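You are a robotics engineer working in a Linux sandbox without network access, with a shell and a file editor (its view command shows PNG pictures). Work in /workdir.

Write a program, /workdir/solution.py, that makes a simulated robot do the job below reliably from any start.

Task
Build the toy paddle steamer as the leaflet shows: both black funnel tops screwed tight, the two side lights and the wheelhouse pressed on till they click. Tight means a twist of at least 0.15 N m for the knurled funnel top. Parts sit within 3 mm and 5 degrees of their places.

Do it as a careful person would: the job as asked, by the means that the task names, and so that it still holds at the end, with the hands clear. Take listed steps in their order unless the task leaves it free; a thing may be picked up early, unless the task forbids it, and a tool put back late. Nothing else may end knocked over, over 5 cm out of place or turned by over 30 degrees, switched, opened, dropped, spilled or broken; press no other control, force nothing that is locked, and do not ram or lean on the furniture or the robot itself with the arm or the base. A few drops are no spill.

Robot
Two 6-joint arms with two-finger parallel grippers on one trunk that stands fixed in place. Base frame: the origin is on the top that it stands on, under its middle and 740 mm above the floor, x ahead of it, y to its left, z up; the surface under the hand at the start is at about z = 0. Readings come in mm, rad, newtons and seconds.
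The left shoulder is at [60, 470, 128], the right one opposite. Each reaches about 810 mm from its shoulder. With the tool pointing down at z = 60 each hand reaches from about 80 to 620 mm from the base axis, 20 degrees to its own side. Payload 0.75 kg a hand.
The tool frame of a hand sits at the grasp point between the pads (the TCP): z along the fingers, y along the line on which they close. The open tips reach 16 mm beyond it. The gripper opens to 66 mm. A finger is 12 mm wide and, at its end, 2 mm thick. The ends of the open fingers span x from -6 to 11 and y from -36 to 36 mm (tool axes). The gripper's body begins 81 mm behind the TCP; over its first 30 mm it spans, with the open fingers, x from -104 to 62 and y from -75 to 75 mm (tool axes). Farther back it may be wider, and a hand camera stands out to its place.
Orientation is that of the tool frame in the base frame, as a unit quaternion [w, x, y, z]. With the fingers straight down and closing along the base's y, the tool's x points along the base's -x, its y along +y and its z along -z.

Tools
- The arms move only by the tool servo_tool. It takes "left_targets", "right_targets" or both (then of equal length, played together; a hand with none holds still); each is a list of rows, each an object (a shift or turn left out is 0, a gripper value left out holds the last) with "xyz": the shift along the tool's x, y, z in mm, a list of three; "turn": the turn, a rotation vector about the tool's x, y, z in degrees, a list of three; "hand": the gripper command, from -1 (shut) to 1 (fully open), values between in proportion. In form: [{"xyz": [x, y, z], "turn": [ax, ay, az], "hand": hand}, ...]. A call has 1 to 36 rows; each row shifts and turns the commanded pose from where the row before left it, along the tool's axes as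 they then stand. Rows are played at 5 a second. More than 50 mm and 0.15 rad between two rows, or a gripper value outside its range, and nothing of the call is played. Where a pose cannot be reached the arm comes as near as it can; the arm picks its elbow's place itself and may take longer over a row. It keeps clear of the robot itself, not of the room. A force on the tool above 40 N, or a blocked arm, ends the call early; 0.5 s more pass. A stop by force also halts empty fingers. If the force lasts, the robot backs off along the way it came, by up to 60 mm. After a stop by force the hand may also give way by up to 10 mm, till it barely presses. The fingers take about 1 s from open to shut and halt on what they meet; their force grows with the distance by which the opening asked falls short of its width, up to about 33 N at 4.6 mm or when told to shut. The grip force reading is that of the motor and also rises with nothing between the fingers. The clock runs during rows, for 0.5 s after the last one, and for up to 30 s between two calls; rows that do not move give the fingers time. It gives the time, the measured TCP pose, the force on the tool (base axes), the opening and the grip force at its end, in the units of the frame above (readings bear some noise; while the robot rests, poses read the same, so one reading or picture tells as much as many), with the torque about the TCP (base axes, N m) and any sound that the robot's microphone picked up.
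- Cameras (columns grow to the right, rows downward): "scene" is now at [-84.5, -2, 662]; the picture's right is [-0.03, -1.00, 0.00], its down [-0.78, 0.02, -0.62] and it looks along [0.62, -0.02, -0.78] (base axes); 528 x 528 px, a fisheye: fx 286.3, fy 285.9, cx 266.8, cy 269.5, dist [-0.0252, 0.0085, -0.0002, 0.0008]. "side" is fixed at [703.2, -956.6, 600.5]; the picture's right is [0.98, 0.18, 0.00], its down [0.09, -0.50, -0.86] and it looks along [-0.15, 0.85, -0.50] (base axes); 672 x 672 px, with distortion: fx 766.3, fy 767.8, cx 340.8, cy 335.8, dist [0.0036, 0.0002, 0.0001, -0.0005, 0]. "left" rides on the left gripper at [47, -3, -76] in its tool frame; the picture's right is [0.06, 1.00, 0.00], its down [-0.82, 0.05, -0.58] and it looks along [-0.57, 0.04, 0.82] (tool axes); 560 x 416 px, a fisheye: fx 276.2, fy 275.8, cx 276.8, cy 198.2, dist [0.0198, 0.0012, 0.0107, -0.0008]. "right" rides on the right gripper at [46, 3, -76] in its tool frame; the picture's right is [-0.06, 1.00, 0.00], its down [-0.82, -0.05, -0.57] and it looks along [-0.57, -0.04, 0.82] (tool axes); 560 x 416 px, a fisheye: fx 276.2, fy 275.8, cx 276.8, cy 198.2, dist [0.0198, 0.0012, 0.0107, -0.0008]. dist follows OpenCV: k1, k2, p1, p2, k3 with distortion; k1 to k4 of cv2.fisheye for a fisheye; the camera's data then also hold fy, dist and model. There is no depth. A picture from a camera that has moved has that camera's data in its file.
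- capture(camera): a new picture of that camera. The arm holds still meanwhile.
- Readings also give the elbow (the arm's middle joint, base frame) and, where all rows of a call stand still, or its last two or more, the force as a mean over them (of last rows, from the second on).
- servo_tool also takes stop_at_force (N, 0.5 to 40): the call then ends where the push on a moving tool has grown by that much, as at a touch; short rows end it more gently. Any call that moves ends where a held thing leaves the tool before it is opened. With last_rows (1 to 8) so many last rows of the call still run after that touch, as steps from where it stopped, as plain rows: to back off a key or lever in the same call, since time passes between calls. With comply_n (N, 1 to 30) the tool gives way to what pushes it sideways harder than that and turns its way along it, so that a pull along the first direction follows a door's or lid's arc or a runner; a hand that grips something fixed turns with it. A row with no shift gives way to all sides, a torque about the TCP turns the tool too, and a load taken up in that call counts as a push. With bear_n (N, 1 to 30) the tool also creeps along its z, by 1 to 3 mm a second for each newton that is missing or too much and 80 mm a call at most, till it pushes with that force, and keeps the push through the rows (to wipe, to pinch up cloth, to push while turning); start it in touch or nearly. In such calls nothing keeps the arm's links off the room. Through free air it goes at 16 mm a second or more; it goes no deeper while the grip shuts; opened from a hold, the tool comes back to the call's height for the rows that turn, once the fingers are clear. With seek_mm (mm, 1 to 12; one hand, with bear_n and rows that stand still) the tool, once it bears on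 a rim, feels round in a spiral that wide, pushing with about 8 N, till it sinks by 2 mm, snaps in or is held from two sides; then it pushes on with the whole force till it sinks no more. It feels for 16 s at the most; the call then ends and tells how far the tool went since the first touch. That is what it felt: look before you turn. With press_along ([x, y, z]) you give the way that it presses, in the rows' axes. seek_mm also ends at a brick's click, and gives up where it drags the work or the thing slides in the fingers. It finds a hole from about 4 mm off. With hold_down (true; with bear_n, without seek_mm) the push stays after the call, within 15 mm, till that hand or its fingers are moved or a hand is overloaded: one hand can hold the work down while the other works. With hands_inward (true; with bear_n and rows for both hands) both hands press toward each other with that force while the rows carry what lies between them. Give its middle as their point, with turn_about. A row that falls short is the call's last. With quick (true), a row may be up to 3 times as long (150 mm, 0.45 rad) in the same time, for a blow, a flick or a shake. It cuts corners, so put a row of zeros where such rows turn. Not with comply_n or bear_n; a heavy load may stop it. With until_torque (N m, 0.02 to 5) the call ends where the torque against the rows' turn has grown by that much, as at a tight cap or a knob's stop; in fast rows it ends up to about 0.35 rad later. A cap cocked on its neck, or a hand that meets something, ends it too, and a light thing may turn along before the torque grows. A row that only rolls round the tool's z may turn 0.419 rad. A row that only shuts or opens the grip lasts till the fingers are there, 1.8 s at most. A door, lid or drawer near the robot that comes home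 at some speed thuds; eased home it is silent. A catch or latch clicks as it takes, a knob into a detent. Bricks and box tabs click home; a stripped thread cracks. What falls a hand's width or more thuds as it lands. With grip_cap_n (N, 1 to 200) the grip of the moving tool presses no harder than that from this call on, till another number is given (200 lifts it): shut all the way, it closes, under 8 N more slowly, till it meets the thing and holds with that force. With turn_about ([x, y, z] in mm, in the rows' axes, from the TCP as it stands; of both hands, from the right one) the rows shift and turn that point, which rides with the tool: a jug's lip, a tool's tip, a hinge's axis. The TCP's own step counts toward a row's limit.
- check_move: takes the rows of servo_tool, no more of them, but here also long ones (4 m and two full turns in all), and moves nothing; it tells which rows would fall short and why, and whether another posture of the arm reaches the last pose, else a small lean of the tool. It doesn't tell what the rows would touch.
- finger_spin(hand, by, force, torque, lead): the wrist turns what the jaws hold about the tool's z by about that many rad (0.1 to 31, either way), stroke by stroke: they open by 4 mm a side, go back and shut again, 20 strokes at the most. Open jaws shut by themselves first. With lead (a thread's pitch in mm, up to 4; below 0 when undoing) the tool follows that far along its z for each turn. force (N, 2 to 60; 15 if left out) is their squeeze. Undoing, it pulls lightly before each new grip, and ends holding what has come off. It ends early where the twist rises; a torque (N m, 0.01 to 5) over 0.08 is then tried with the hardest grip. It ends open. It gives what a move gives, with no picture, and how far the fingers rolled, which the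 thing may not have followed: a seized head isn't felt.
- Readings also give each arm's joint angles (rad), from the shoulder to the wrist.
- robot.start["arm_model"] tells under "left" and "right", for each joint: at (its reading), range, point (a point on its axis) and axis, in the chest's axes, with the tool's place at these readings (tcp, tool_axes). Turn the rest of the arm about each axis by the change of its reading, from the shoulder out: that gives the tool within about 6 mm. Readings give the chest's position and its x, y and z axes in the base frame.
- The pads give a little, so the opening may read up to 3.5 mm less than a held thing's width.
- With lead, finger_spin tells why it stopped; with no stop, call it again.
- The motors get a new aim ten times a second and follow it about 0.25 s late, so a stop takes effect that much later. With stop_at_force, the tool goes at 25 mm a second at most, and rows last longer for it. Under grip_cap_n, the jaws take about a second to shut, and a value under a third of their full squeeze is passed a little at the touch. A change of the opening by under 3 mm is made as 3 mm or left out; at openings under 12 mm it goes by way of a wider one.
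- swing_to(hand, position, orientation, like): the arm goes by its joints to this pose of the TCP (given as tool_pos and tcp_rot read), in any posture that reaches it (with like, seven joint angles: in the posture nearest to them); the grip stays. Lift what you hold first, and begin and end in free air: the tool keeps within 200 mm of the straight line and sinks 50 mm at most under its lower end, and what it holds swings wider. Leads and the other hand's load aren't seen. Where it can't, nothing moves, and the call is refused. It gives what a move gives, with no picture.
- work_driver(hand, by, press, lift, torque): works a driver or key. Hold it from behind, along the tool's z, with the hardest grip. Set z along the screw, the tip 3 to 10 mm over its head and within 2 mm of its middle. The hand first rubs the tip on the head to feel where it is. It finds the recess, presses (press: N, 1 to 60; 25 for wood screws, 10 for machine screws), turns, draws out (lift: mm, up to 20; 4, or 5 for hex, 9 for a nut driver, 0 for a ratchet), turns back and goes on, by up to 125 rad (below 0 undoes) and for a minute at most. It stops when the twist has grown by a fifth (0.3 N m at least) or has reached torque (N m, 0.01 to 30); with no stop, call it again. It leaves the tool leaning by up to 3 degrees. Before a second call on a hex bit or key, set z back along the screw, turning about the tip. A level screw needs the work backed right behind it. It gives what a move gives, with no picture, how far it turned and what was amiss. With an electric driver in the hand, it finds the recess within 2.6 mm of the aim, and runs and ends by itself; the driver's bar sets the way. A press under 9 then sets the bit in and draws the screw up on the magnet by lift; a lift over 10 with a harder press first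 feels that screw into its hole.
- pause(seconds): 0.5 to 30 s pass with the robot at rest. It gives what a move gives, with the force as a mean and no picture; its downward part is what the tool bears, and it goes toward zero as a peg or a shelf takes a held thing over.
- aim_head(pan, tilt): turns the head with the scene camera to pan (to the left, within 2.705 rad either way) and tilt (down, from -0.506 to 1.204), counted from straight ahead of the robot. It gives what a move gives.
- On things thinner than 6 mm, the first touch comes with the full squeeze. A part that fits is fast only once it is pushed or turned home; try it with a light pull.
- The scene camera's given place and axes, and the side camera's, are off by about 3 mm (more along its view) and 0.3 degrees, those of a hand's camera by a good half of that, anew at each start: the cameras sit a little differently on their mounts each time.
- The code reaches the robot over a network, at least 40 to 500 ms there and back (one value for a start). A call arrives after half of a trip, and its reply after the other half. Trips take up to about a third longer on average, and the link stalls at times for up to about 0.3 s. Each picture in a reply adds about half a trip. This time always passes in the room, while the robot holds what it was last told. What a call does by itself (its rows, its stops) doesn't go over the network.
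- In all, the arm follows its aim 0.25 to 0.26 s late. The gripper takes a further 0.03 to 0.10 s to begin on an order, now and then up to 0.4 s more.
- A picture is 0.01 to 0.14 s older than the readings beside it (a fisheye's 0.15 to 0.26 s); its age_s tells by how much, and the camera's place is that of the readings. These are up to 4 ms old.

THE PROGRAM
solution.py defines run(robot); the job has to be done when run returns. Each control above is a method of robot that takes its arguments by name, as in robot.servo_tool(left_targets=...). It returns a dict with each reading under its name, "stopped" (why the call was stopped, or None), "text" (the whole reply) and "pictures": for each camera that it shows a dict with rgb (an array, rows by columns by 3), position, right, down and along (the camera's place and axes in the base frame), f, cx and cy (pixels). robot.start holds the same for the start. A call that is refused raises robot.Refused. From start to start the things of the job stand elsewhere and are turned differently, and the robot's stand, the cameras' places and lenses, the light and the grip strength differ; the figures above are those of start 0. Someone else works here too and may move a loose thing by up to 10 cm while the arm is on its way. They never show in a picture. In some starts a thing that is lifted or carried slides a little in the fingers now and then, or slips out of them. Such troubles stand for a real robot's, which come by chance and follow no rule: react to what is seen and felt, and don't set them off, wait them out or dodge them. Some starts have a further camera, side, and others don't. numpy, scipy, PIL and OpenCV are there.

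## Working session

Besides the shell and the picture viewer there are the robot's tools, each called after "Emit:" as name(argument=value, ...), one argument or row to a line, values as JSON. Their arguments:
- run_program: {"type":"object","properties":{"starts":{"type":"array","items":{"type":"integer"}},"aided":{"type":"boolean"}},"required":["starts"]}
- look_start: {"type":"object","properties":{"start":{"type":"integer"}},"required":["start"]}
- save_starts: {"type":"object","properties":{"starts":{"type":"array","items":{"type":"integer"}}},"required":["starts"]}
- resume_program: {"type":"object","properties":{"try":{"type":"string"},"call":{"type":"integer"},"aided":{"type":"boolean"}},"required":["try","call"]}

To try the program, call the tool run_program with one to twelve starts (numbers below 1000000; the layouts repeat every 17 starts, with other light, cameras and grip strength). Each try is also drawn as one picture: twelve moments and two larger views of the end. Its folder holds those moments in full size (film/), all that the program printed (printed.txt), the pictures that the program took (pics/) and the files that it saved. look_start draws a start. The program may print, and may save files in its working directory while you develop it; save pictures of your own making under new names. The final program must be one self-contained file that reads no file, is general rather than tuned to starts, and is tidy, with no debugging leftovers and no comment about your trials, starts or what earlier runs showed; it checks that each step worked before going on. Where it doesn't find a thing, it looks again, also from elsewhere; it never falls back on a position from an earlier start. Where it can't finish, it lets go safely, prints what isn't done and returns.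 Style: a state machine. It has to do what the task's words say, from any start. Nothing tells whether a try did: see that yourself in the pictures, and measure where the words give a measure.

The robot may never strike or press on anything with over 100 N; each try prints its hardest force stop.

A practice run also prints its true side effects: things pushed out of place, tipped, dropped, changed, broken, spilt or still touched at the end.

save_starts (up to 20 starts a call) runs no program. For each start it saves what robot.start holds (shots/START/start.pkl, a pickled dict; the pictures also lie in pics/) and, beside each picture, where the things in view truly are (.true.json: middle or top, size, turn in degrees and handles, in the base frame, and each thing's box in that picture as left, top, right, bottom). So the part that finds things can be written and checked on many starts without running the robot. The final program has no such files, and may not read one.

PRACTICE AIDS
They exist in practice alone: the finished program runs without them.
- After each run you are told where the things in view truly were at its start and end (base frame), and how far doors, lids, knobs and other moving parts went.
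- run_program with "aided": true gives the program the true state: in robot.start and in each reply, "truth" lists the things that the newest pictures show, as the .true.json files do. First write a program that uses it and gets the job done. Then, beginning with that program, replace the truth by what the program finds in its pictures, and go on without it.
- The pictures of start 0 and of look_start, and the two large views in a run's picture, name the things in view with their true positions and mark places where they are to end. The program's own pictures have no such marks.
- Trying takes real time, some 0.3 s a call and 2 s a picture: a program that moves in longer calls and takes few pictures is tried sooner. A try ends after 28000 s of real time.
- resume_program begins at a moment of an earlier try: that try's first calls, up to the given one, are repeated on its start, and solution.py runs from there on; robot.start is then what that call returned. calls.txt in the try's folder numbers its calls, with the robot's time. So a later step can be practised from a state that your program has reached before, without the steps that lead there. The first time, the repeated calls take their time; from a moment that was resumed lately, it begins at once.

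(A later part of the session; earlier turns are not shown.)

```bash
cd /workdir; ls; wc -l src/*.py w/*.py; ls runs
```

```text
old
pics
runs
shots
solution.py
src
start0
w
   115 src/a_math.py
   116 src/b_colour.py
   208 src/c_shape.py
    85 src/d_edges.py
   177 src/e_parts.py
    86 src/f_belief.py
   158 src/g_arm.py
   273 src/h_see.py
    71 src/i_world.py
   189 src/j_plan.py
   128 src/k_harbour.py
   127 src/l_drive.py
   330 src/m_job.py
   110 w/ba.py
    10 w/build.py
    14 w/core.py
   136 w/dev.py
    19 w/e2.py
    19 w/e3.py
    31 w/e4.py
    27 w/e5.py
     6 w/ed.py
    73 w/exlib.py
    28 w/geo.py
    15 w/kin0.py
    20 w/maps.py
    29 w/mock.py
    10 w/mont.py
    12 w/plot.py
    20 w/rect.py
    13 w/s1.py
    22 w/s2.py
    33 w/s3.py
    18 w/s4.py
    53 w/s5.py
    40 w/s6.py
    15 w/s7.py
    32 w/s8.py
    23 w/s9.py
    58 w/shapes.py
    13 w/t1.py
    12 w/t10.py
    19 w/t11.py
     9 w/t12.py
    13 w/t13.py
    26 w/t14.py
    23 w/t15.py
     5 w/t16.py
    10 w/t17.py
    20 w/t18.py
    10 w/t2.py
    13 w/t3.py
    19 w/t4.py
    43 w/t5.py
    25 w/t6.py
    22 w/t7.py
    18 w/t8.py
    17 w/t9.py
  3266 total
002_start0
003_start0
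004_start0
004_start3
004_start6
004_start9
005_start0
005_start6
006_start0
006_start6
```

```bash
cd /workdir; cat src/a_math.py src/e_parts.py
```

```text
import cv2
import numpy as np
from scipy.sparse import coo_matrix
from scipy.sparse.csgraph import dijkstra
from scipy.spatial import ConvexHull
from scipy.spatial.transform import Rotation


# ---------------------------------------------------------------------------
# Rigid motions (mm and rad; a pose is a 4 x 4 matrix, a twist is shift + turn)
# ---------------------------------------------------------------------------

rad = np.radians
UP = np.array([0.0, 0.0, 1.0])


def unit(v):
    return v / np.maximum(np.linalg.norm(v, axis=-1, keepdims=True), 1e-12)


def norm(v):
    return float(np.linalg.norm(v))


def wrap(angle):
    return (angle + np.pi) % (2 * np.pi) - np.pi


def heading(v):
    return np.arctan2(v[..., 1], v[..., 0])


def between(a, b):
    """The angle between unit vectors."""
    return np.arccos(np.clip((a * b).sum(-1), -1, 1))


def rot(vector):
    return Rotation.from_rotvec(vector).as_matrix()


def rotvec(matrix):
    return Rotation.from_matrix(matrix).as_rotvec()


def pose(place=(0, 0, 0), axes=None):
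    place = np.asarray(place, float)
    T = np.zeros(place.shape[:-1] + (4, 4))
    T[..., :3, :3] = np.eye(3) if axes is None else axes
    T[..., :3, 3] = place
    T[..., 3, 3] = 1
    return T


def turn(axis, angle):
    """The pose (or poses) turned about axis 0, 1 or 2."""
    T = pose(np.zeros(np.shape(angle) + (3,)))
    i, j = (axis + 1) % 3, (axis + 2) % 3
    T[..., i, i] = T[..., j, j] = np.cos(angle)
    T[..., j, i], T[..., i, j] = np.sin(angle), -np.sin(angle)
    return T


def inverse(T):
    axes = np.swapaxes(T[..., :3, :3], -1, -2)
    return pose(-(axes @ T[..., :3, 3:])[..., 0], axes)


def apply(T, points):
    return np.asarray(points, float) @ np.swapaxes(T[..., :3, :3], -1, -2) + (
        T[:3, 3] if T.ndim == 2 else T[..., None, :3, 3])


def raised(T, height):
    return pose(np.multiply.outer(height, UP)) @ T


def backed(T, distance):
    """A tool pose drawn back along its fingers."""
    return T @ pose(np.multiply.outer(distance, -UP))


def nudged(T, twist):
    """T shifted, and turned about its own origin, in its parent's axes."""
    return pose(T[:3, 3] + twist[..., :3], rot(twist[..., 3:]) @ T[:3, :3])


def difference(A, B):
    """The twist that nudges B into A."""
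    return np.r_[A[:3, 3] - B[:3, 3], rotvec(A[:3, :3] @ B[:3, :3].T)]


def twist_map(origin, axes=np.eye(3)):
    """Takes a twist about origin, given in axes, to one about the base origin."""
    M = np.zeros((6, 6))
    M[:3, :3] = M[3:, 3:] = axes
    M[:3, 3:] = np.cross(origin, axes.T).T
    return M


def aligned(T, axis, direction):
    """T turned the short way until one of its axes has the direction."""
    swing = unit(np.cross(T[:3, axis], direction)) * between(T[:3, axis], direction)
    return nudged(T, np.r_[0, 0, 0, swing])


def spread(length, spacing):
    """Evenly spaced fractions of a length."""
    count = max(1, int(length / spacing + 0.37))
    return (np.arange(count) + 0.5) / count


def grid(*values):
    """All combinations of the values, as one flat array for each."""
    return [v.ravel() for v in np.meshgrid(*values, indexing="ij")]


# ---------------------------------------------------------------------------
# The toy's parts (x toward the bow, z up), how they rest and how to hold them
# ---------------------------------------------------------------------------

DOWN = turn(1, np.pi)
SPINS = turn(2, rad(np.arange(0, 360, 15)))
HALF_TURNS = turn(2, np.array([0, np.pi]))
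NO_TURN = np.eye(4)[None]
PAD_MIDDLE = 3.0


class Kind:
    """A sort of thing: its shape, the patches of paint that give it away, and its grips.

    A patch is {paint: (x, z, area)}. A pinch is (x, z, width, dislike); depth is how far
    along the fingers it lies. A thing without spins is round, and with a length it can also
    be held end to end. Rough is how far the shape may be from the real one.
    """

    def __init__(self, shape, patches, pinches=(), depth=13, spins=None, rests=(), rough=0.15, length=0):
        self.shape, self.patches, self.rough = shape, patches, rough
        self.large = bool(shape.radius > 65)
        self.round = spins is None and bool(pinches)
        self.same = SPINS if self.round else NO_TURN
        self.rests = [raised(T, -apply(T, shape.points)[:, 2].min()) for T in rests or [np.eye(4)]]
        self.probes = shape.points[np.unique(shape.points // 9, axis=0, return_index=True)[1]]
        if pinches:
            spins = NO_TURN if spins is None else spins
            tilts = rad(np.arange(-140, 141, 10) if self.round else np.arange(-60, 61, 10))
            pinch, spin, tilt = grid(np.arange(len(pinches)), np.arange(len(spins)), tilts)
            x, z, self.widths, self.dislikes = np.array(pinches, float)[pinch].T
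            self.grips = pose(np.c_[x, 0 * x, z]) @ spins[spin] @ turn(1, -tilt) @ DOWN
            if length:
                ends = pose((0, 0, length / 2)) @ turn(0, np.array([1, -1]) * np.pi / 2) @ DOWN
                self.grips = np.concatenate([self.grips, ends])
                self.widths, self.dislikes = np.r_[self.widths, length, length], np.r_[self.dislikes, 1, 1]
            self.grips = self.grips @ pose((-PAD_MIDDLE, 0, -depth))


UPRIGHT, LYING, INVERTED = np.eye(4), turn(1, np.pi / 2), turn(1, np.pi)
ROD_X, ROD_TOP = 28, 134.5
ROD_HOLES = [(-ROD_X, 0, 4.9, HOLE), (ROD_X, 0, 4.9, HOLE)]
BOILER_HOLE = (0, 0, 14.7, HOLE)


def hull_shape():
    plan = np.array(mirrored([(-88, 50), (75, 50), (95, 48), (117, 42.7), (140, 33.1), (156, 23.3),
                              (165, 16.3), (174.8, 0)]))
    inset = np.c_[np.where(plan[:, 0] > 150, 1, -1 * (plan[:, 0] < 0)), np.sign(plan[:, 1])]
    solids = [prism(plan, 20.4, 33, BLUE, BOILER_HOLE, (57, 40, 9.3, RED), (57, -40, 9.3, GREEN)),
              prism(plan - inset, 0, 30, RED)]
    for side in (-1, 1):
        fork = (side * 28.4, side * 41.6)
        solids += [box((-143, -88), fork, (8.2, 22), RED), box((-143, -134.5), fork, (22, 32.5), RED),
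                   box((-123, -88), fork, (22, 32.5), RED), rod(3.1, 33, 42, WHITE, 57, side * 40),
                   Lathe([(0, 33, WHITE), (4.55, 33, WHITE), (4.55, 123, WHITE), (4, 124, WHITE),
                          (4, ROD_TOP - 1, WHITE), (3, ROD_TOP, WHITE), (0, ROD_TOP, WHITE)], side * ROD_X, 0, 3)]
    return Shape(*solids)


def deck_shape():
    plan = mirrored([(-82.2, 29.2), (110, 29.2), (124, 27.9), (135, 23.8), (147, 16.6), (154, 9.8), (158.8, 0)])
    socket = Lathe([(0, 8, TAN), (7.6, 8, TAN), (7.6, 27.4, TAN), (4.3, 27.4, TAN), (0, 27.4, HOLE)], 139.3)
    return Shape(prism(plan, 0, 8, TAN, BOILER_HOLE, *ROD_HOLES), socket,
                 rod(3, 8, 15.7, TAN, -69), rod(3, 8, 15.7, TAN, 108))


def tray_shape(x, y, *fittings):
    walls = [box((12 - x, x - 12), (side * y, side * (y - 3)), (1, 13.1), TEAL, spacing=7) for side in (-1, 1)]
    walls += [box((side * x, side * (x - 3)), (12 - y, y - 12), (1, 13.1), TEAL, spacing=7) for side in (-1, 1)]
    return Shape(prism(rounded(-x, x, y, 12), 0, 4, TEAL, spacing=7), *walls, *fittings)


def lathe(*profile, spacing=2.0):
    return Shape(Lathe(profile, spacing=spacing))


def flat_pinches(places, middle, z, width):
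    return [(x, z, width, ((x - middle) / 45) ** 2) for x in places]


def light_kind(paint):
    shape = lathe((0, 0, HOLE), (3.5, 0, HOLE), (7.9, 0, paint), (7.9, 15, paint), (5.8, 21.7, paint),
                  (0, 22.8, paint), spacing=1.5)
    return Kind(shape, {paint: (0, 11, 300)}, [(0, 10, 16, 0)], rests=[UPRIGHT, LYING], length=22.8)


def figure_kind(paint, cap):
    shape = lathe((0, 0, paint), (9.25, 0, paint), (9.25, 14.4, paint), (7.2, 24, paint), (8, 26.5, SKIN),
                  (8, 32, SKIN), (8.4, 32.1, WHITE), (cap, 37.5, WHITE), (0, 37.5, WHITE))
    return Kind(shape, {paint: (0, 11, 280)}, [(0, 13, 18.5, 0), (0, 33, 16.5, 1.5)], rests=[UPRIGHT, LYING])


def mast_shape():
    pole = Lathe([(0, 0, WHITE), (4, 0, WHITE), (4, 45.5, WHITE), (8.8, 45.5, BLUE), (8.8, 57.7, BLUE),
                  (4, 57.7, BLUE), (4, 99, WHITE), (3, 100, WHITE), (0, 100, WHITE)])
    flag = [(x, y, z) for x, z in ((-3, 78), (-3, 96), (-28, 87)) for y in (-0.5, 0.5)]
    return Shape(pole, Block(flag, RED, spacing=2))


HULL = Kind(hull_shape(), {BLUE: (30, 32, 20000)},
            [(x, z, 9.1, z / 80) for x in (-ROD_X, ROD_X) for z in (52, 97)], 8, SPINS)
BOILER = Kind(lathe((0, 0, GREY), (13.8, 0, GREY), (13.8, 35.5, GREY), (10.8, 41, GREY), (6.1, 41, GREY),
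                    (0, 41, ORANGE)), {ORANGE: (0, 41, 115), GREY: (0, 21, 950)}, [(0, 31, 28, 0)], rests=[UPRIGHT, LYING])
WHEEL = Kind(Shape(rod(23.2, -24.7, 24.7, YELLOW, spacing=3), rod(4.1, 24.7, 41, WHITE), rod(4.1, -41, -24.7, WHITE)),
             {YELLOW: (0, 0, 2200)}, [(0, 0, 46, 0)], depth=3, rests=[LYING], rough=0.3)
WHEEL.same = np.concatenate([SPINS, INVERTED @ SPINS])
DECK = Kind(deck_shape(), {TAN: (35, 7, 11000)}, flat_pinches(range(-60, 106, 15), 35, 3.5, 58.4), 15, HALF_TURNS)
CABIN = Kind(Shape(prism(rounded(-46.2, 88.1, 23.2, 6), 0, 34, WHITE, BOILER_HOLE, *ROD_HOLES)),
             {WHITE: (23, 25, 6500)}, flat_pinches(range(-30, 76, 15), 25, 22, 46.4), 13, HALF_TURNS)
ROOF = Kind(Shape(prism(rounded(-52, 94.1, 28, 7.7), 0, 7.2, BLUE, *ROD_HOLES), rod(3.8, 7.2, 17.3, BLUE, 72)),
            {BLUE: (21, 6, 7500)}, flat_pinches(range(-30, 76, 15), 21, 3.0, 56), 15, HALF_TURNS)
FUNNEL = Kind(lathe((0, 0, HOLE), (5, 0, HOLE), (11.8, 0, YELLOW), (11.8, 39, YELLOW), (10.8, 40, YELLOW),
                    (5, 40, YELLOW), (0, 40, HOLE)),
              {YELLOW: (0, 20, 800)}, [(0, 24, 23.6, 0)], rests=[UPRIGHT, LYING])
TOP = Kind(lathe((0, 0, BLACK), (14.25, 0, BLACK), (14.25, 14.5, BLACK), (13.2, 15.5, BLACK), (0, 15.5, BLACK)),
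           {BLACK: (0, 8, 720)}, [(0, 8, 28.5, 0)], rests=[UPRIGHT, LYING])
HOUSE = Kind(lathe((0, 0, PALE), (16.4, 0, PALE), (16.4, 11.7, PALE), (16.4, 21.6, BLACK), (16.4, 24.2, PALE),
                   (17.4, 24.2, RED), (17.4, 25.4, RED), (8.3, 29, RED), (0, 29.8, RED)),
             {RED: (0, 27, 780)}, [(0, 12, 32.8, 0)], rests=[UPRIGHT, LYING])
RING = Kind(lathe(*[(12.7 + 4.5 * np.sin(a), 4.5 - 4.5 * np.cos(a), ORANGE) for a in np.linspace(0, 2 * np.pi, 17)]),
            {ORANGE: (0, 4.5, 650)}, [(0, 3.5, 34, 0)], depth=15)
MAST = Kind(mast_shape(), {BLUE: (0, 52, 250)}, [(0, 51, 17.6, 0), (0, 70, 8, 1.5)], spins=SPINS)
SMALL_TRAY = Kind(tray_shape(130.3, 100.2, rod(9, 4, 24, TEAL, -92, 60)), {TEAL: (0, 5, 42000)}, rough=3)
BIG_TRAY = Kind(tray_shape(145, 133.2), {TEAL: (0, 5, 50000)}, rough=3)
EASEL = Kind(Shape(box((0, 188), (-210, 210), (0, 2), PALE, spacing=8),
                   Block([(x + t, y, z) for x, z in ((188, 0), (44, 260)) for t in (0, 3) for y in (-210, 210)],
                         PALE, spacing=8)), {PALE: (70, 2, 55000)}, rough=3)
BIN = Kind(Shape(Block([(x, y, 0) for x, y in rounded(-119, 119, 77, 20)]
                       + [(x, y, 60) for x, y in rounded(-135, 135, 106, 25)], BLUE, spacing=8),
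                 box((-115, 115), (-85, 85), (55, 72), UNSEEN, spacing=30)), {BLUE: (0, 35, 35000)}, rough=5)
FURNITURE = (SMALL_TRAY, BIG_TRAY, EASEL, BIN)

THINGS = {
    "hull": HULL, "big tray": BIG_TRAY, "small tray": SMALL_TRAY, "easel": EASEL, "first bin": BIN, "second bin": BIN,
    "boiler": BOILER, "paddle wheel": WHEEL, "deck": DECK, "cabin": CABIN, "roof": ROOF,
    "green light": light_kind(GREEN), "red light": light_kind(RED), "aft funnel": FUNNEL, "fore funnel": FUNNEL,
    "aft top": TOP, "fore top": TOP, "wheelhouse": HOUSE, "sailor": figure_kind(GREEN, 6.6),
    "captain": figure_kind(BLUE, 8.3), "life ring": RING, "mast": MAST,
}


class Step:
    """One step of the leaflet: a part's seat on another, and how far it slides down to get there.

    Drop is how much of that way it may go on its own where the fingers cannot follow.
    """

    def __init__(self, part, base, place, slide, fastening=None, drop=0, axes=UPRIGHT):
        self.part, self.base, self.seat = part, base, pose(place) @ axes
        self.slide, self.fastening, self.drop = slide, fastening, drop


PRESSED, SCREWED = "pressed", "screwed"
HULL_STEPS = [
    Step("boiler", "hull", (0, 0, 13), 20, drop=14),
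    Step("paddle wheel", "hull", (-128.7, 0, 26.1), 10.5, axes=turn(0, np.pi / 2)),
    Step("green light", "hull", (57, -40, 33), 9, PRESSED),
    Step("red light", "hull", (57, 40, 33), 9, PRESSED),
    Step("deck", "hull", (0, 0, 33), ROD_TOP - 33, drop=8),
    Step("cabin", "hull", (0, 0, 41), ROD_TOP - 41),
    Step("roof", "hull", (0, 0, 75), ROD_TOP - 75, drop=4),
]
TOPSIDE_STEPS = [
    Step("aft funnel", "hull", (-ROD_X, 0, 82), ROD_TOP - 82),
    Step("fore funnel", "hull", (ROD_X, 0, 82), ROD_TOP - 82),
    Step("aft top", "hull", (-ROD_X, 0, 122), ROD_TOP - 122, SCREWED),
    Step("fore top", "hull", (ROD_X, 0, 122), ROD_TOP - 122, SCREWED),
    Step("wheelhouse", "roof", (72, 0, 7.2), 10.1, PRESSED),
    Step("sailor", "deck", (-69, 0, 8), 7.7),
    Step("captain", "deck", (108, 0, 8), 7.7),
    Step("life ring", "deck", (139.3, 0, 8), 19.4, drop=12),
    Step("mast", "deck", (139.3, 0, 8), 19.4),
]
STEPS = HULL_STEPS + TOPSIDE_STEPS
```

```bash
cd /workdir; cat src/b_colour.py src/c_shape.py src/d_edges.py
```

```text
# ---------------------------------------------------------------------------
# Colours and pictures
# ---------------------------------------------------------------------------

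(ANY, HOLE, UNSEEN, WOOD, TEAL, BLUE, RED, YELLOW, TAN, GREEN, ORANGE,
 WHITE, GREY, PALE, BLACK, SKIN) = range(16)

# For each paint: hue and its leeway (degrees), saturation range, brightness range.
PAINTS = {
    WOOD: (28, 5, 0.30, 0.70, 0.15, 0.85),
    TEAL: (189, 7, 0.20, 0.70, 0.08, 1.00),
    BLUE: (220, 7, 0.30, 1.00, 0.09, 1.00),
    RED: (1, 6, 0.45, 1.00, 0.12, 1.00),
    YELLOW: (44, 8, 0.58, 1.00, 0.15, 1.00),
    TAN: (40, 4, 0.33, 0.62, 0.45, 1.00),
    GREEN: (130, 16, 0.33, 1.00, 0.09, 1.00),
    ORANGE: (24, 5, 0.70, 1.00, 0.50, 1.00),
    WHITE: (0, 180, 0.00, 0.18, 0.35, 1.00),
    GREY: (0, 180, 0.00, 0.28, 0.10, 0.60),
    PALE: (0, 180, 0.00, 0.25, 0.15, 1.00),
    BLACK: (0, 180, 0.00, 1.00, 0.00, 0.24),
    SKIN: (26, 8, 0.25, 0.60, 0.22, 1.00),
}
USUAL_COLOURS = {WOOD: (0.562, 0.41, 0.275), TEAL: (0.414, 0.60, 0.63)}
TABLE_DEPTH, TABLE_HALF_WIDTH = 700, 780


def on_table(points, margin=0.0):
    x, y = points[..., 0], points[..., 1]
    return (x > margin) & (x < TABLE_DEPTH - margin) & (np.abs(y) < TABLE_HALF_WIDTH - margin)


def camera_pose(data):
    u, _, vt = np.linalg.svd(np.array([data["right"], data["down"], data["along"]], float).T)
    return pose(data["position"], u @ vt)


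def paint_matches(rgb, paints):
    """How well each pixel fits each of the paints, from 0 to 1."""
    hue, saturation, value = cv2.split(cv2.cvtColor(rgb, cv2.COLOR_RGB2HSV))
    grain = 0.012 / (value + 0.01)
    hue_blur, saturation_blur = 2 + 60 * grain / (saturation + 0.05), 0.06 + grain
    match = np.zeros((SKIN + 1,) + hue.shape, np.float32)
    for paint in paints:
        middle, leeway, pale, vivid, dark, bright = PAINTS[paint]
        off = (np.maximum(180 - np.abs(np.abs(hue - middle) - 180) - leeway, 0) / hue_blur) ** 2
        off += (np.maximum(np.maximum(pale - saturation, saturation - vivid), 0) / saturation_blur) ** 2
        off += (np.maximum(dark - value, 0) / (0.2 * dark + 0.001)) ** 2
        if bright < 1:
            off += (np.maximum(value - bright, 0) / 0.07) ** 2
        match[paint] = np.exp(-0.5 * np.minimum(off, 30))
    return match


class Picture:
    """One picture, with its lens and with how well each pixel matches each paint."""

    def __init__(self, data):
        self.raw = cv2.GaussianBlur(data["rgb"].astype(np.float32) / 255, (0, 0), 0.6)
        self.height, self.width = self.raw.shape[:2]
        self.focal = np.array([data["f"], data.get("fy", data["f"])])
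        self.centre = np.array([data["cx"], data["cy"]])
        self.dist = np.array(data["dist"], float)
        self.read_pose = camera_pose(data)
        self.rgb = self.match = None

    def balance(self, camera, gain):
        """Sets the gain that gives table and trays their usual colours, and returns it."""
        u, v = grid(np.arange(4, self.width, 6), np.arange(4, self.height, 6))
        rays = self.rays(np.c_[u, v]) @ camera[:3, :3].T
        floor = camera[:3, 3] - rays * (camera[2, 3] / np.minimum(rays[:, 2:], -1e-6))
        samples = self.raw[v, u][on_table(floor, 20) & (self.raw[v, u].max(1) < 0.98)]
        for _ in range(3 if len(samples) else 0):
            match = paint_matches(samples[None] * np.float32(gain), USUAL_COLOURS)[:, 0]
            ratios = np.vstack([np.log(usual / (samples[match[paint] > 0.2] + 0.005))
                                for paint, usual in USUAL_COLOURS.items()])
            if len(ratios) > 150:
                gain = np.exp(np.median(ratios - ratios[:, 1:2], 0) + np.median(ratios[:, 1]))
        self.rgb = self.raw * np.float32(gain)
        self.match = paint_matches(self.rgb, PAINTS)
        return gain

    def bend(self, angle):
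        square = angle * angle
        k = self.dist
        return angle * (1 + square * (k[0] + square * (k[1] + square * (k[2] + square * k[3]))))

    def project(self, points):
        """Pixels of points given in the camera's frame."""
        radius = np.maximum(np.hypot(points[..., 0], points[..., 1]), 1e-9)
        scale = self.bend(np.minimum(np.arctan2(radius, points[..., 2]), 1.6)) / radius
        return points[..., :2] * scale[..., None] * self.focal + self.centre

    def rays(self, pixels):
        """Unit rays through pixels, in the camera's frame."""
        flat = (np.asarray(pixels, float) - self.centre) / self.focal
        bent = np.maximum(np.linalg.norm(flat, axis=-1, keepdims=True), 1e-9)
        angles = np.linspace(0, 1.6, 400)
        angle = np.interp(bent, self.bend(angles), angles)
        return np.concatenate([flat / bent * np.sin(angle), np.cos(angle)], -1)

    def inside(self, pixels, margin=4):
        u, v = pixels[..., 0], pixels[..., 1]
        return ((u > margin) & (v > margin) & (u < self.width - 1 - margin) & (v < self.height - 1 - margin)
                & (np.linalg.norm((pixels - self.centre) / self.focal, axis=-1) < 1.05))

    def matches(self, paint, pixels):
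        u = np.clip(np.rint(pixels[..., 0]).astype(int), 0, self.width - 1)
        v = np.clip(np.rint(pixels[..., 1]).astype(int), 0, self.height - 1)
        return self.match[paint, v, u]

    def colours(self, pixels):
        pixels = pixels.astype(np.float32)
        return cv2.remap(self.rgb, pixels[..., 0], pixels[..., 1], cv2.INTER_CUBIC, borderMode=cv2.BORDER_REPLICATE)


# ---------------------------------------------------------------------------
# Solids: what a ray meets, which edges a camera can see, how near a point is
# ---------------------------------------------------------------------------

def circle(x, y, z, radius, spacing=2.0):
    """Points, tangents and outward directions round a level circle."""
    count = int(np.clip(2 * np.pi * radius / spacing, 12, 48))
    a = np.arange(count) * 2 * np.pi / count
    out = np.c_[np.cos(a), np.sin(a), np.zeros(count)]
    return out * radius + [x, y, z], np.cross(UP, out), out


def edge_rows(points, tangent, face_a, face_b, crease):
    """One row for each edge point; a crease also shows with both faces in view."""
    columns = [np.broadcast_to(v, points.shape) for v in (points, tangent, face_a, face_b)]
    return np.hstack(columns + [np.full((len(points), 1), float(crease))])


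def facing_edges(rows, eye):
    sight = eye - rows[:, :3]
    a = (sight * rows[:, 6:9]).sum(1) > 0
    b = (sight * rows[:, 9:12]).sum(1) > 0
    return (a != b) | (a & b & (rows[:, 12] > 0))


class Block:
    """A convex solid; spots (x, y, radius, paint) are holes or marks on its top."""

    def __init__(self, corners, paint, spots=(), spacing=4.0, margin=0.0):
        self.corners = corners = np.array(corners, float)
        self.paint, self.spots = paint, spots
        skin = ConvexHull(corners)
        planes = np.unique(skin.equations.round(6) + 0.0, axis=0)
        self.normals, self.offsets = planes[:, :3], margin - planes[:, 3]
        self.centre = (corners.min(0) + corners.max(0)) / 2
        self.radius = np.linalg.norm(corners - self.centre, axis=1).max() + 2 * margin
        rows = []
        for facet, others in enumerate(skin.neighbors):
            for k, other in enumerate(others):
                a, b = skin.equations[[facet, other], :3]
                if other > facet and a @ b < 0.99999:
                    start, end = corners[np.delete(skin.simplices[facet], k)]
                    points = start + np.outer(spread(norm(end - start), spacing), end - start)
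                    rows.append(edge_rows(points, unit(end - start), a, b, max(a[2], b[2]) > 0.99))
        for x, y, radius, _ in spots:
            rows.append(edge_rows(*circle(x, y, corners[:, 2].max(), radius)[:2], UP, UP, True))
        self.rows = np.vstack(rows)

    def edges(self, eye):
        return self.rows[:, :6], facing_edges(self.rows, eye)

    def distance(self, points):
        return (points @ self.normals.T - self.offsets).max(1)

    def meet(self, eye, rays):
        slope = rays @ self.normals.T
        depth = (self.offsets - self.normals @ eye) / np.where(slope == 0, 1e-12, slope)
        entering = np.where(slope < 0, depth, -np.inf)
        near, rise = entering.max(1), self.normals[entering.argmax(1), 2]
        far = np.where(slope >= 0, depth, np.inf).min(1)
        paint = np.full(len(rays), self.paint)
        where = eye[:2] + near[:, None] * rays[:, :2]
        for x, y, radius, spot in self.spots:
            paint[(np.hypot(where[:, 0] - x, where[:, 1] - y) < radius) & (rise > 0.99)] = spot
        return np.where((near < far) & (near > 0), near, np.inf), paint, rise


class Lathe:
    """An upright solid of revolution; its profile lists (radius, z, paint) from below."""

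    def __init__(self, profile, x=0.0, y=0.0, spacing=2.0):
        self.axis = np.array([x, y, 0.0])
        table = np.array(profile, float)
        self.start, self.end = table[:-1, :2], table[1:, :2]
        self.paints = table[1:, 2].astype(int)
        self.run = unit(self.end - self.start)
        self.length = np.linalg.norm(self.end - self.start, axis=1)
        self.normal = np.c_[self.run[:, 1], -self.run[:, 0]]
        self.low, self.high = table[:, 1].min(), table[:, 1].max()
        self.width = table[:, 0].max()
        self.centre = np.array([x, y, (self.low + self.high) / 2])
        self.radius = np.hypot(self.width, (self.high - self.low) / 2)
        rows = []
        for i in range(1, len(self.start)):
            points, tangents, out = circle(x, y, self.start[i, 1], self.start[i, 0], spacing)
            a, b = (out * n[0] + UP * n[1] for n in self.normal[i - 1:i + 1])
            sharp = self.normal[i - 1] @ self.normal[i] < 0.3
            rows.append(edge_rows(points, tangents, a, b, sharp or self.paints[i - 1] != self.paints[i]))
        self.rows = np.vstack(rows)
        walls = [(i, s) for i in np.flatnonzero(self.normal[:, 0] > 0.2) for s in spread(self.length[i], spacing)]
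        self.wall = np.array([i for i, _ in walls])
        self.wall_points = np.array([self.start[i] + s * (self.end[i] - self.start[i]) for i, s in walls])

    def edges(self, eye):
        local = eye - self.axis
        (r, z), (a, b) = self.wall_points.T, self.normal[self.wall].T
        cosine = (a * r - b * (local[2] - z)) / (a * max(norm(local[:2]), 1e-6))
        found, seen = [self.rows[:, :6]], [facing_edges(self.rows, eye)]
        for side in (-1, 1):
            angle = heading(local) + side * np.arccos(np.clip(cosine, -1, 1))
            out = np.c_[np.cos(angle), np.sin(angle), np.zeros(len(r))]
            run = self.run[self.wall]
            found.append(np.hstack([self.axis + out * r[:, None] + np.outer(z, UP),
                                    out * run[:, :1] + UP * run[:, 1:]]))
            seen.append(np.abs(cosine) < 0.95)
        return np.vstack(found), np.concatenate(seen)

    def distance(self, points):
        out = np.hypot(points[:, 0] - self.axis[0], points[:, 1] - self.axis[1]) - self.width
        over = np.maximum(points[:, 2] - self.high, self.low - points[:, 2])
        return np.where((out > 0) & (over > 0), np.hypot(out, over), np.maximum(out, over))

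    def meet(self, eye, rays):
        o = eye - self.axis
        a, b = self.normal.T
        level = (self.normal * self.start).sum(1) - b * o[2]
        dz = rays[:, 2:]
        qa = a * a * (rays[:, :2] ** 2).sum(1, keepdims=True) - (b * dz) ** 2
        qb = a * a * (rays[:, :2] @ o[:2])[:, None] + level * b * dz
        square = qb * qb - qa * (a * a * (o[:2] @ o[:2]) - level ** 2)
        root = np.sqrt(np.where(np.abs(a) < 1e-6, 0, np.where(square < 0, np.nan, square)))
        qa = np.where(qa == 0, 1e-12, qa)
        depth = np.stack([(-qb - root) / qa, (-qb + root) / qa])
        dr = np.hypot(o[0] + depth * rays[:, :1], o[1] + depth * rays[:, 1:2]) - self.start[:, 0]
        dh = o[2] + depth * dz - self.start[:, 1]
        along = dr * self.run[:, 0] + dh * self.run[:, 1]
        good = (along >= 0) & (along <= self.length) & (np.abs(dr * a + dh * b) < 0.01) & (depth > 0)
        depth = np.where(good, depth, np.inf).min(0)
        face = depth.argmin(1)
        return depth.min(1), self.paints[face], b[face]


class Shape:
    """Solids that move together, with a ball that holds them all."""

    def __init__(self, *solids):
        self.solids = solids
        self.points = np.vstack([solid.rows[:, :3] for solid in solids])
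        self.low, self.high = self.points.min(0), self.points.max(0)
        self.centre = (self.low + self.high) / 2
        self.radius = np.linalg.norm(self.points - self.centre, axis=1).max() + 4


def prism(outline, low, high, paint, *spots, **options):
    return Block([(x, y, z) for x, y in outline for z in (low, high)], paint, spots, **options)


def box(xs, ys, zs, paint, **options):
    return prism([(x, y) for x in xs for y in ys], *zs, paint, **options)


def rod(radius, low, high, paint, x=0.0, y=0.0, spacing=2.0):
    return Lathe([(0, low, paint), (radius, low, paint), (radius, high, paint), (0, high, paint)], x, y, spacing)


def mirrored(half):
    return [(x, side * y) for x, y in half for side in (-1, 1)]


def rounded(back, front, width, radius):
    arc = [(radius * (1 - np.cos(a)), width - radius * (1 - np.sin(a))) for a in np.linspace(0, np.pi / 2, 4)]
    return mirrored([(back + x, y) for x, y in arc] + [(front - x, y) for x, y in arc])


class Hits:
    """What each ray from the eye meets first: the table or one of the (shape, pose) pairs."""

    def __init__(self, placed, eye, rays):
        depth = -eye[2] / np.minimum(rays[:, 2], -1e-9)
        table = on_table(eye + depth[:, None] * rays)
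        self.depth = np.where(table, depth, np.inf)
        self.paint = np.where(table, WOOD, ANY)
        self.rise = table * 1.0
        self.body = np.full(len(rays), -1)
        self.solid = np.full(len(rays), -1)
        for index, (shape, T) in enumerate(placed):
            local_eye, local_rays = (eye - T[:3, 3]) @ T[:3, :3], rays @ T[:3, :3]
            for number, solid in enumerate(shape.solids if self.near(shape, local_eye, local_rays).size else ()):
                near = self.near(solid, local_eye, local_rays)
                if near.size:
                    depth, paint, rise = solid.meet(local_eye, local_rays[near])
                    first = depth < self.depth[near]
                    hit = near[first]
                    self.depth[hit], self.paint[hit], self.rise[hit] = depth[first], paint[first], rise[first] * T[2, 2]
                    self.body[hit], self.solid[hit] = index, number

    @staticmethod
    def near(ball, eye, rays):
        offset = ball.centre - eye
        return np.flatnonzero(offset @ offset - np.maximum(rays @ offset, 0) ** 2 < ball.radius ** 2 + 1)


def gaps(placed, centres, radii, most=30.0):
    """How far each ball is from the nearest of the (shape, pose) pairs, up to a most."""
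    points = centres.reshape(-1, 3)
    radii = np.broadcast_to(radii, centres.shape[:-1]).ravel()
    gap = np.full(len(points), most)
    for shape, T in placed:
        offset = points - apply(T, shape.centre)
        near = np.flatnonzero(np.einsum("ij,ij->i", offset, offset) < (shape.radius + radii + most) ** 2)
        local = (points[near] - T[:3, 3]) @ T[:3, :3]
        close = np.maximum(shape.low - local, local - shape.high).max(1) < radii[near] + most
        near, local = near[close], local[close]
        for solid in shape.solids if near.size else ():
            gap[near] = np.minimum(gap[near], solid.distance(local) - radii[near])
    return gap.reshape(centres.shape[:-1])


# ---------------------------------------------------------------------------
# Edges: where a model says they are, and where the picture has them
# ---------------------------------------------------------------------------

class Outline:
    """The visible edge points of the first of the placed shapes, with the paint on either side."""

    def __init__(self, picture, camera, placed, spacing, side=1.6):
        shape, T = placed[0]
        self.picture = picture
        eye = camera[:3, 3]
        found = [solid.edges(apply(inverse(T), eye)) for solid in shape.solids]
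        rows = np.vstack([rows[seen] for rows, seen in found])
        owner = np.concatenate([np.full(seen.sum(), n) for n, (_, seen) in enumerate(found)])
        self.points, self.tangents = rows[:, :3], rows[:, 3:]
        self.move(inverse(camera) @ T)
        keep = np.flatnonzero(picture.inside(self.pixels))
        direction = heading(self.across[keep]) % np.pi // 0.8
        cells = (self.pixels[keep] // spacing) @ [4, 4000] + direction
        keep = keep[np.unique(cells, return_index=True)[1]] if spacing > 3 else keep
        pixels, across = self.pixels[keep], self.across[keep]
        probes = picture.rays(np.vstack([pixels - side * across, pixels + side * across]))
        hits = Hits(placed, eye, probes @ camera[:3, :3].T)
        depth, paint, rise, body, solid = (
            v.reshape(2, -1) for v in (hits.depth, hits.paint, hits.rise, hits.body, hits.solid))
        own = (body == 0) & (solid == owner[keep])
        distance = np.linalg.norm(self.seen_at[keep], axis=1)
        hidden = (depth < distance - np.where(own, 12, 2.5)).any(0) | (paint == UNSEEN).any(0)
        shaded = own.all(0) & (np.abs(rise[0] - rise[1]) > 0.7) & (paint[0] > UNSEEN)
        useful = own.any(0) & ~hidden & ((paint[0] != paint[1]) | shaded) & (paint.max(0) > UNSEEN)
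        cells = (pixels // spacing) @ [256, 256000] + paint.T @ [1, 16]
        chosen = np.flatnonzero(useful)[np.unique(cells[useful], return_index=True)[1]]
        self.rows = keep[chosen]
        self.points, self.tangents = self.points[self.rows], self.tangents[self.rows]
        self.paint, self.own = paint[:, chosen], body[:, chosen] == 0
        self.step = np.where(self.paint[0] == self.paint[1], np.sign(rise[1] - rise[0])[chosen], 0)
        self.move(inverse(camera) @ T)

    def __len__(self):
        return len(self.points)

    def move(self, in_camera):
        """Projects the points anew, for another pose of the shape in the camera's frame."""
        self.seen_at = apply(in_camera, self.points)
        self.pixels = self.picture.project(self.seen_at)
        run = self.picture.project(self.seen_at + 0.1 * self.tangents @ in_camera[:3, :3].T) - self.pixels
        self.across = unit(run[:, ::-1] * [1, -1])

    def slopes(self):
        """Pixels across each edge for one mm along each axis of the camera."""
        moved = self.picture.project(self.seen_at + 0.01 * np.eye(3)[:, None])
        return ((moved - self.pixels) * self.across).sum(2).T * 100

    def agreement(self, pixels, side):
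        """How well the paints on both sides fit, for edges at pixels (..., point, 2)."""
        at = [pixels - side * self.across, pixels + side * self.across]
        fit = 1.0
        for a, b in ((0, 1), (1, 0)):
            match = self.picture.matches(self.paint[a], at[a])
            unlike = 1 - self.picture.matches(self.paint[b], at[a])
            known = self.paint[a] > UNSEEN
            other = np.where(self.own[a] | (self.paint[a] == self.paint[b]), match, np.maximum(match, 0.4 * unlike))
            fit = fit * np.where(known, other, np.where(self.paint[a] == HOLE, 0.6 + 0.4 * unlike, unlike))
        return fit

    def measure(self, reach):
        """Offsets of the picture's edges along the normals, and how sure each is."""
        steps = np.arange(-reach - 1.5, reach + 1.6, 0.5)
        line = self.pixels + steps[:, None, None] * self.across
        run = self.across[:, ::-1] * [0.8, -0.8]
        strip = sum(self.picture.colours(line + k * run) for k in (-1, 0, 1)) / 3
        change = strip[2:] - strip[:-2]
        strength = np.linalg.norm(change, axis=2) / np.sqrt(np.abs(strip[1:-1].max(2)) + 0.15)
        darker_hole = (self.paint[0] == HOLE) * 1.0 - (self.paint[1] == HOLE)
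        wanted = np.where(np.maximum(*self.paint) == WHITE, self.step + darker_hole, self.step)
        before, middle, after = strength[:-2], strength[1:-1], strength[2:]
        peak = (middle > before) & (middle >= after) & (change[1:-1].sum(2) * wanted >= 0)
        offsets = steps[2:-2, None] + 0.25 * (before - after) / np.minimum(before - 2 * middle + after, -1e-9)
        sure = peak * middle ** 2 / (middle ** 2 + 0.06 ** 2) * self.agreement(line[2:-2], 2.0)
        best = (sure * np.exp(-0.5 * (steps[2:-2, None] / reach) ** 2)).argmax(0)
        column = np.arange(len(self))
        sure = sure[best, column]
        return np.where(sure > 0.15, offsets[best, column], 0), np.where(sure > 0.15, sure, 0)
```

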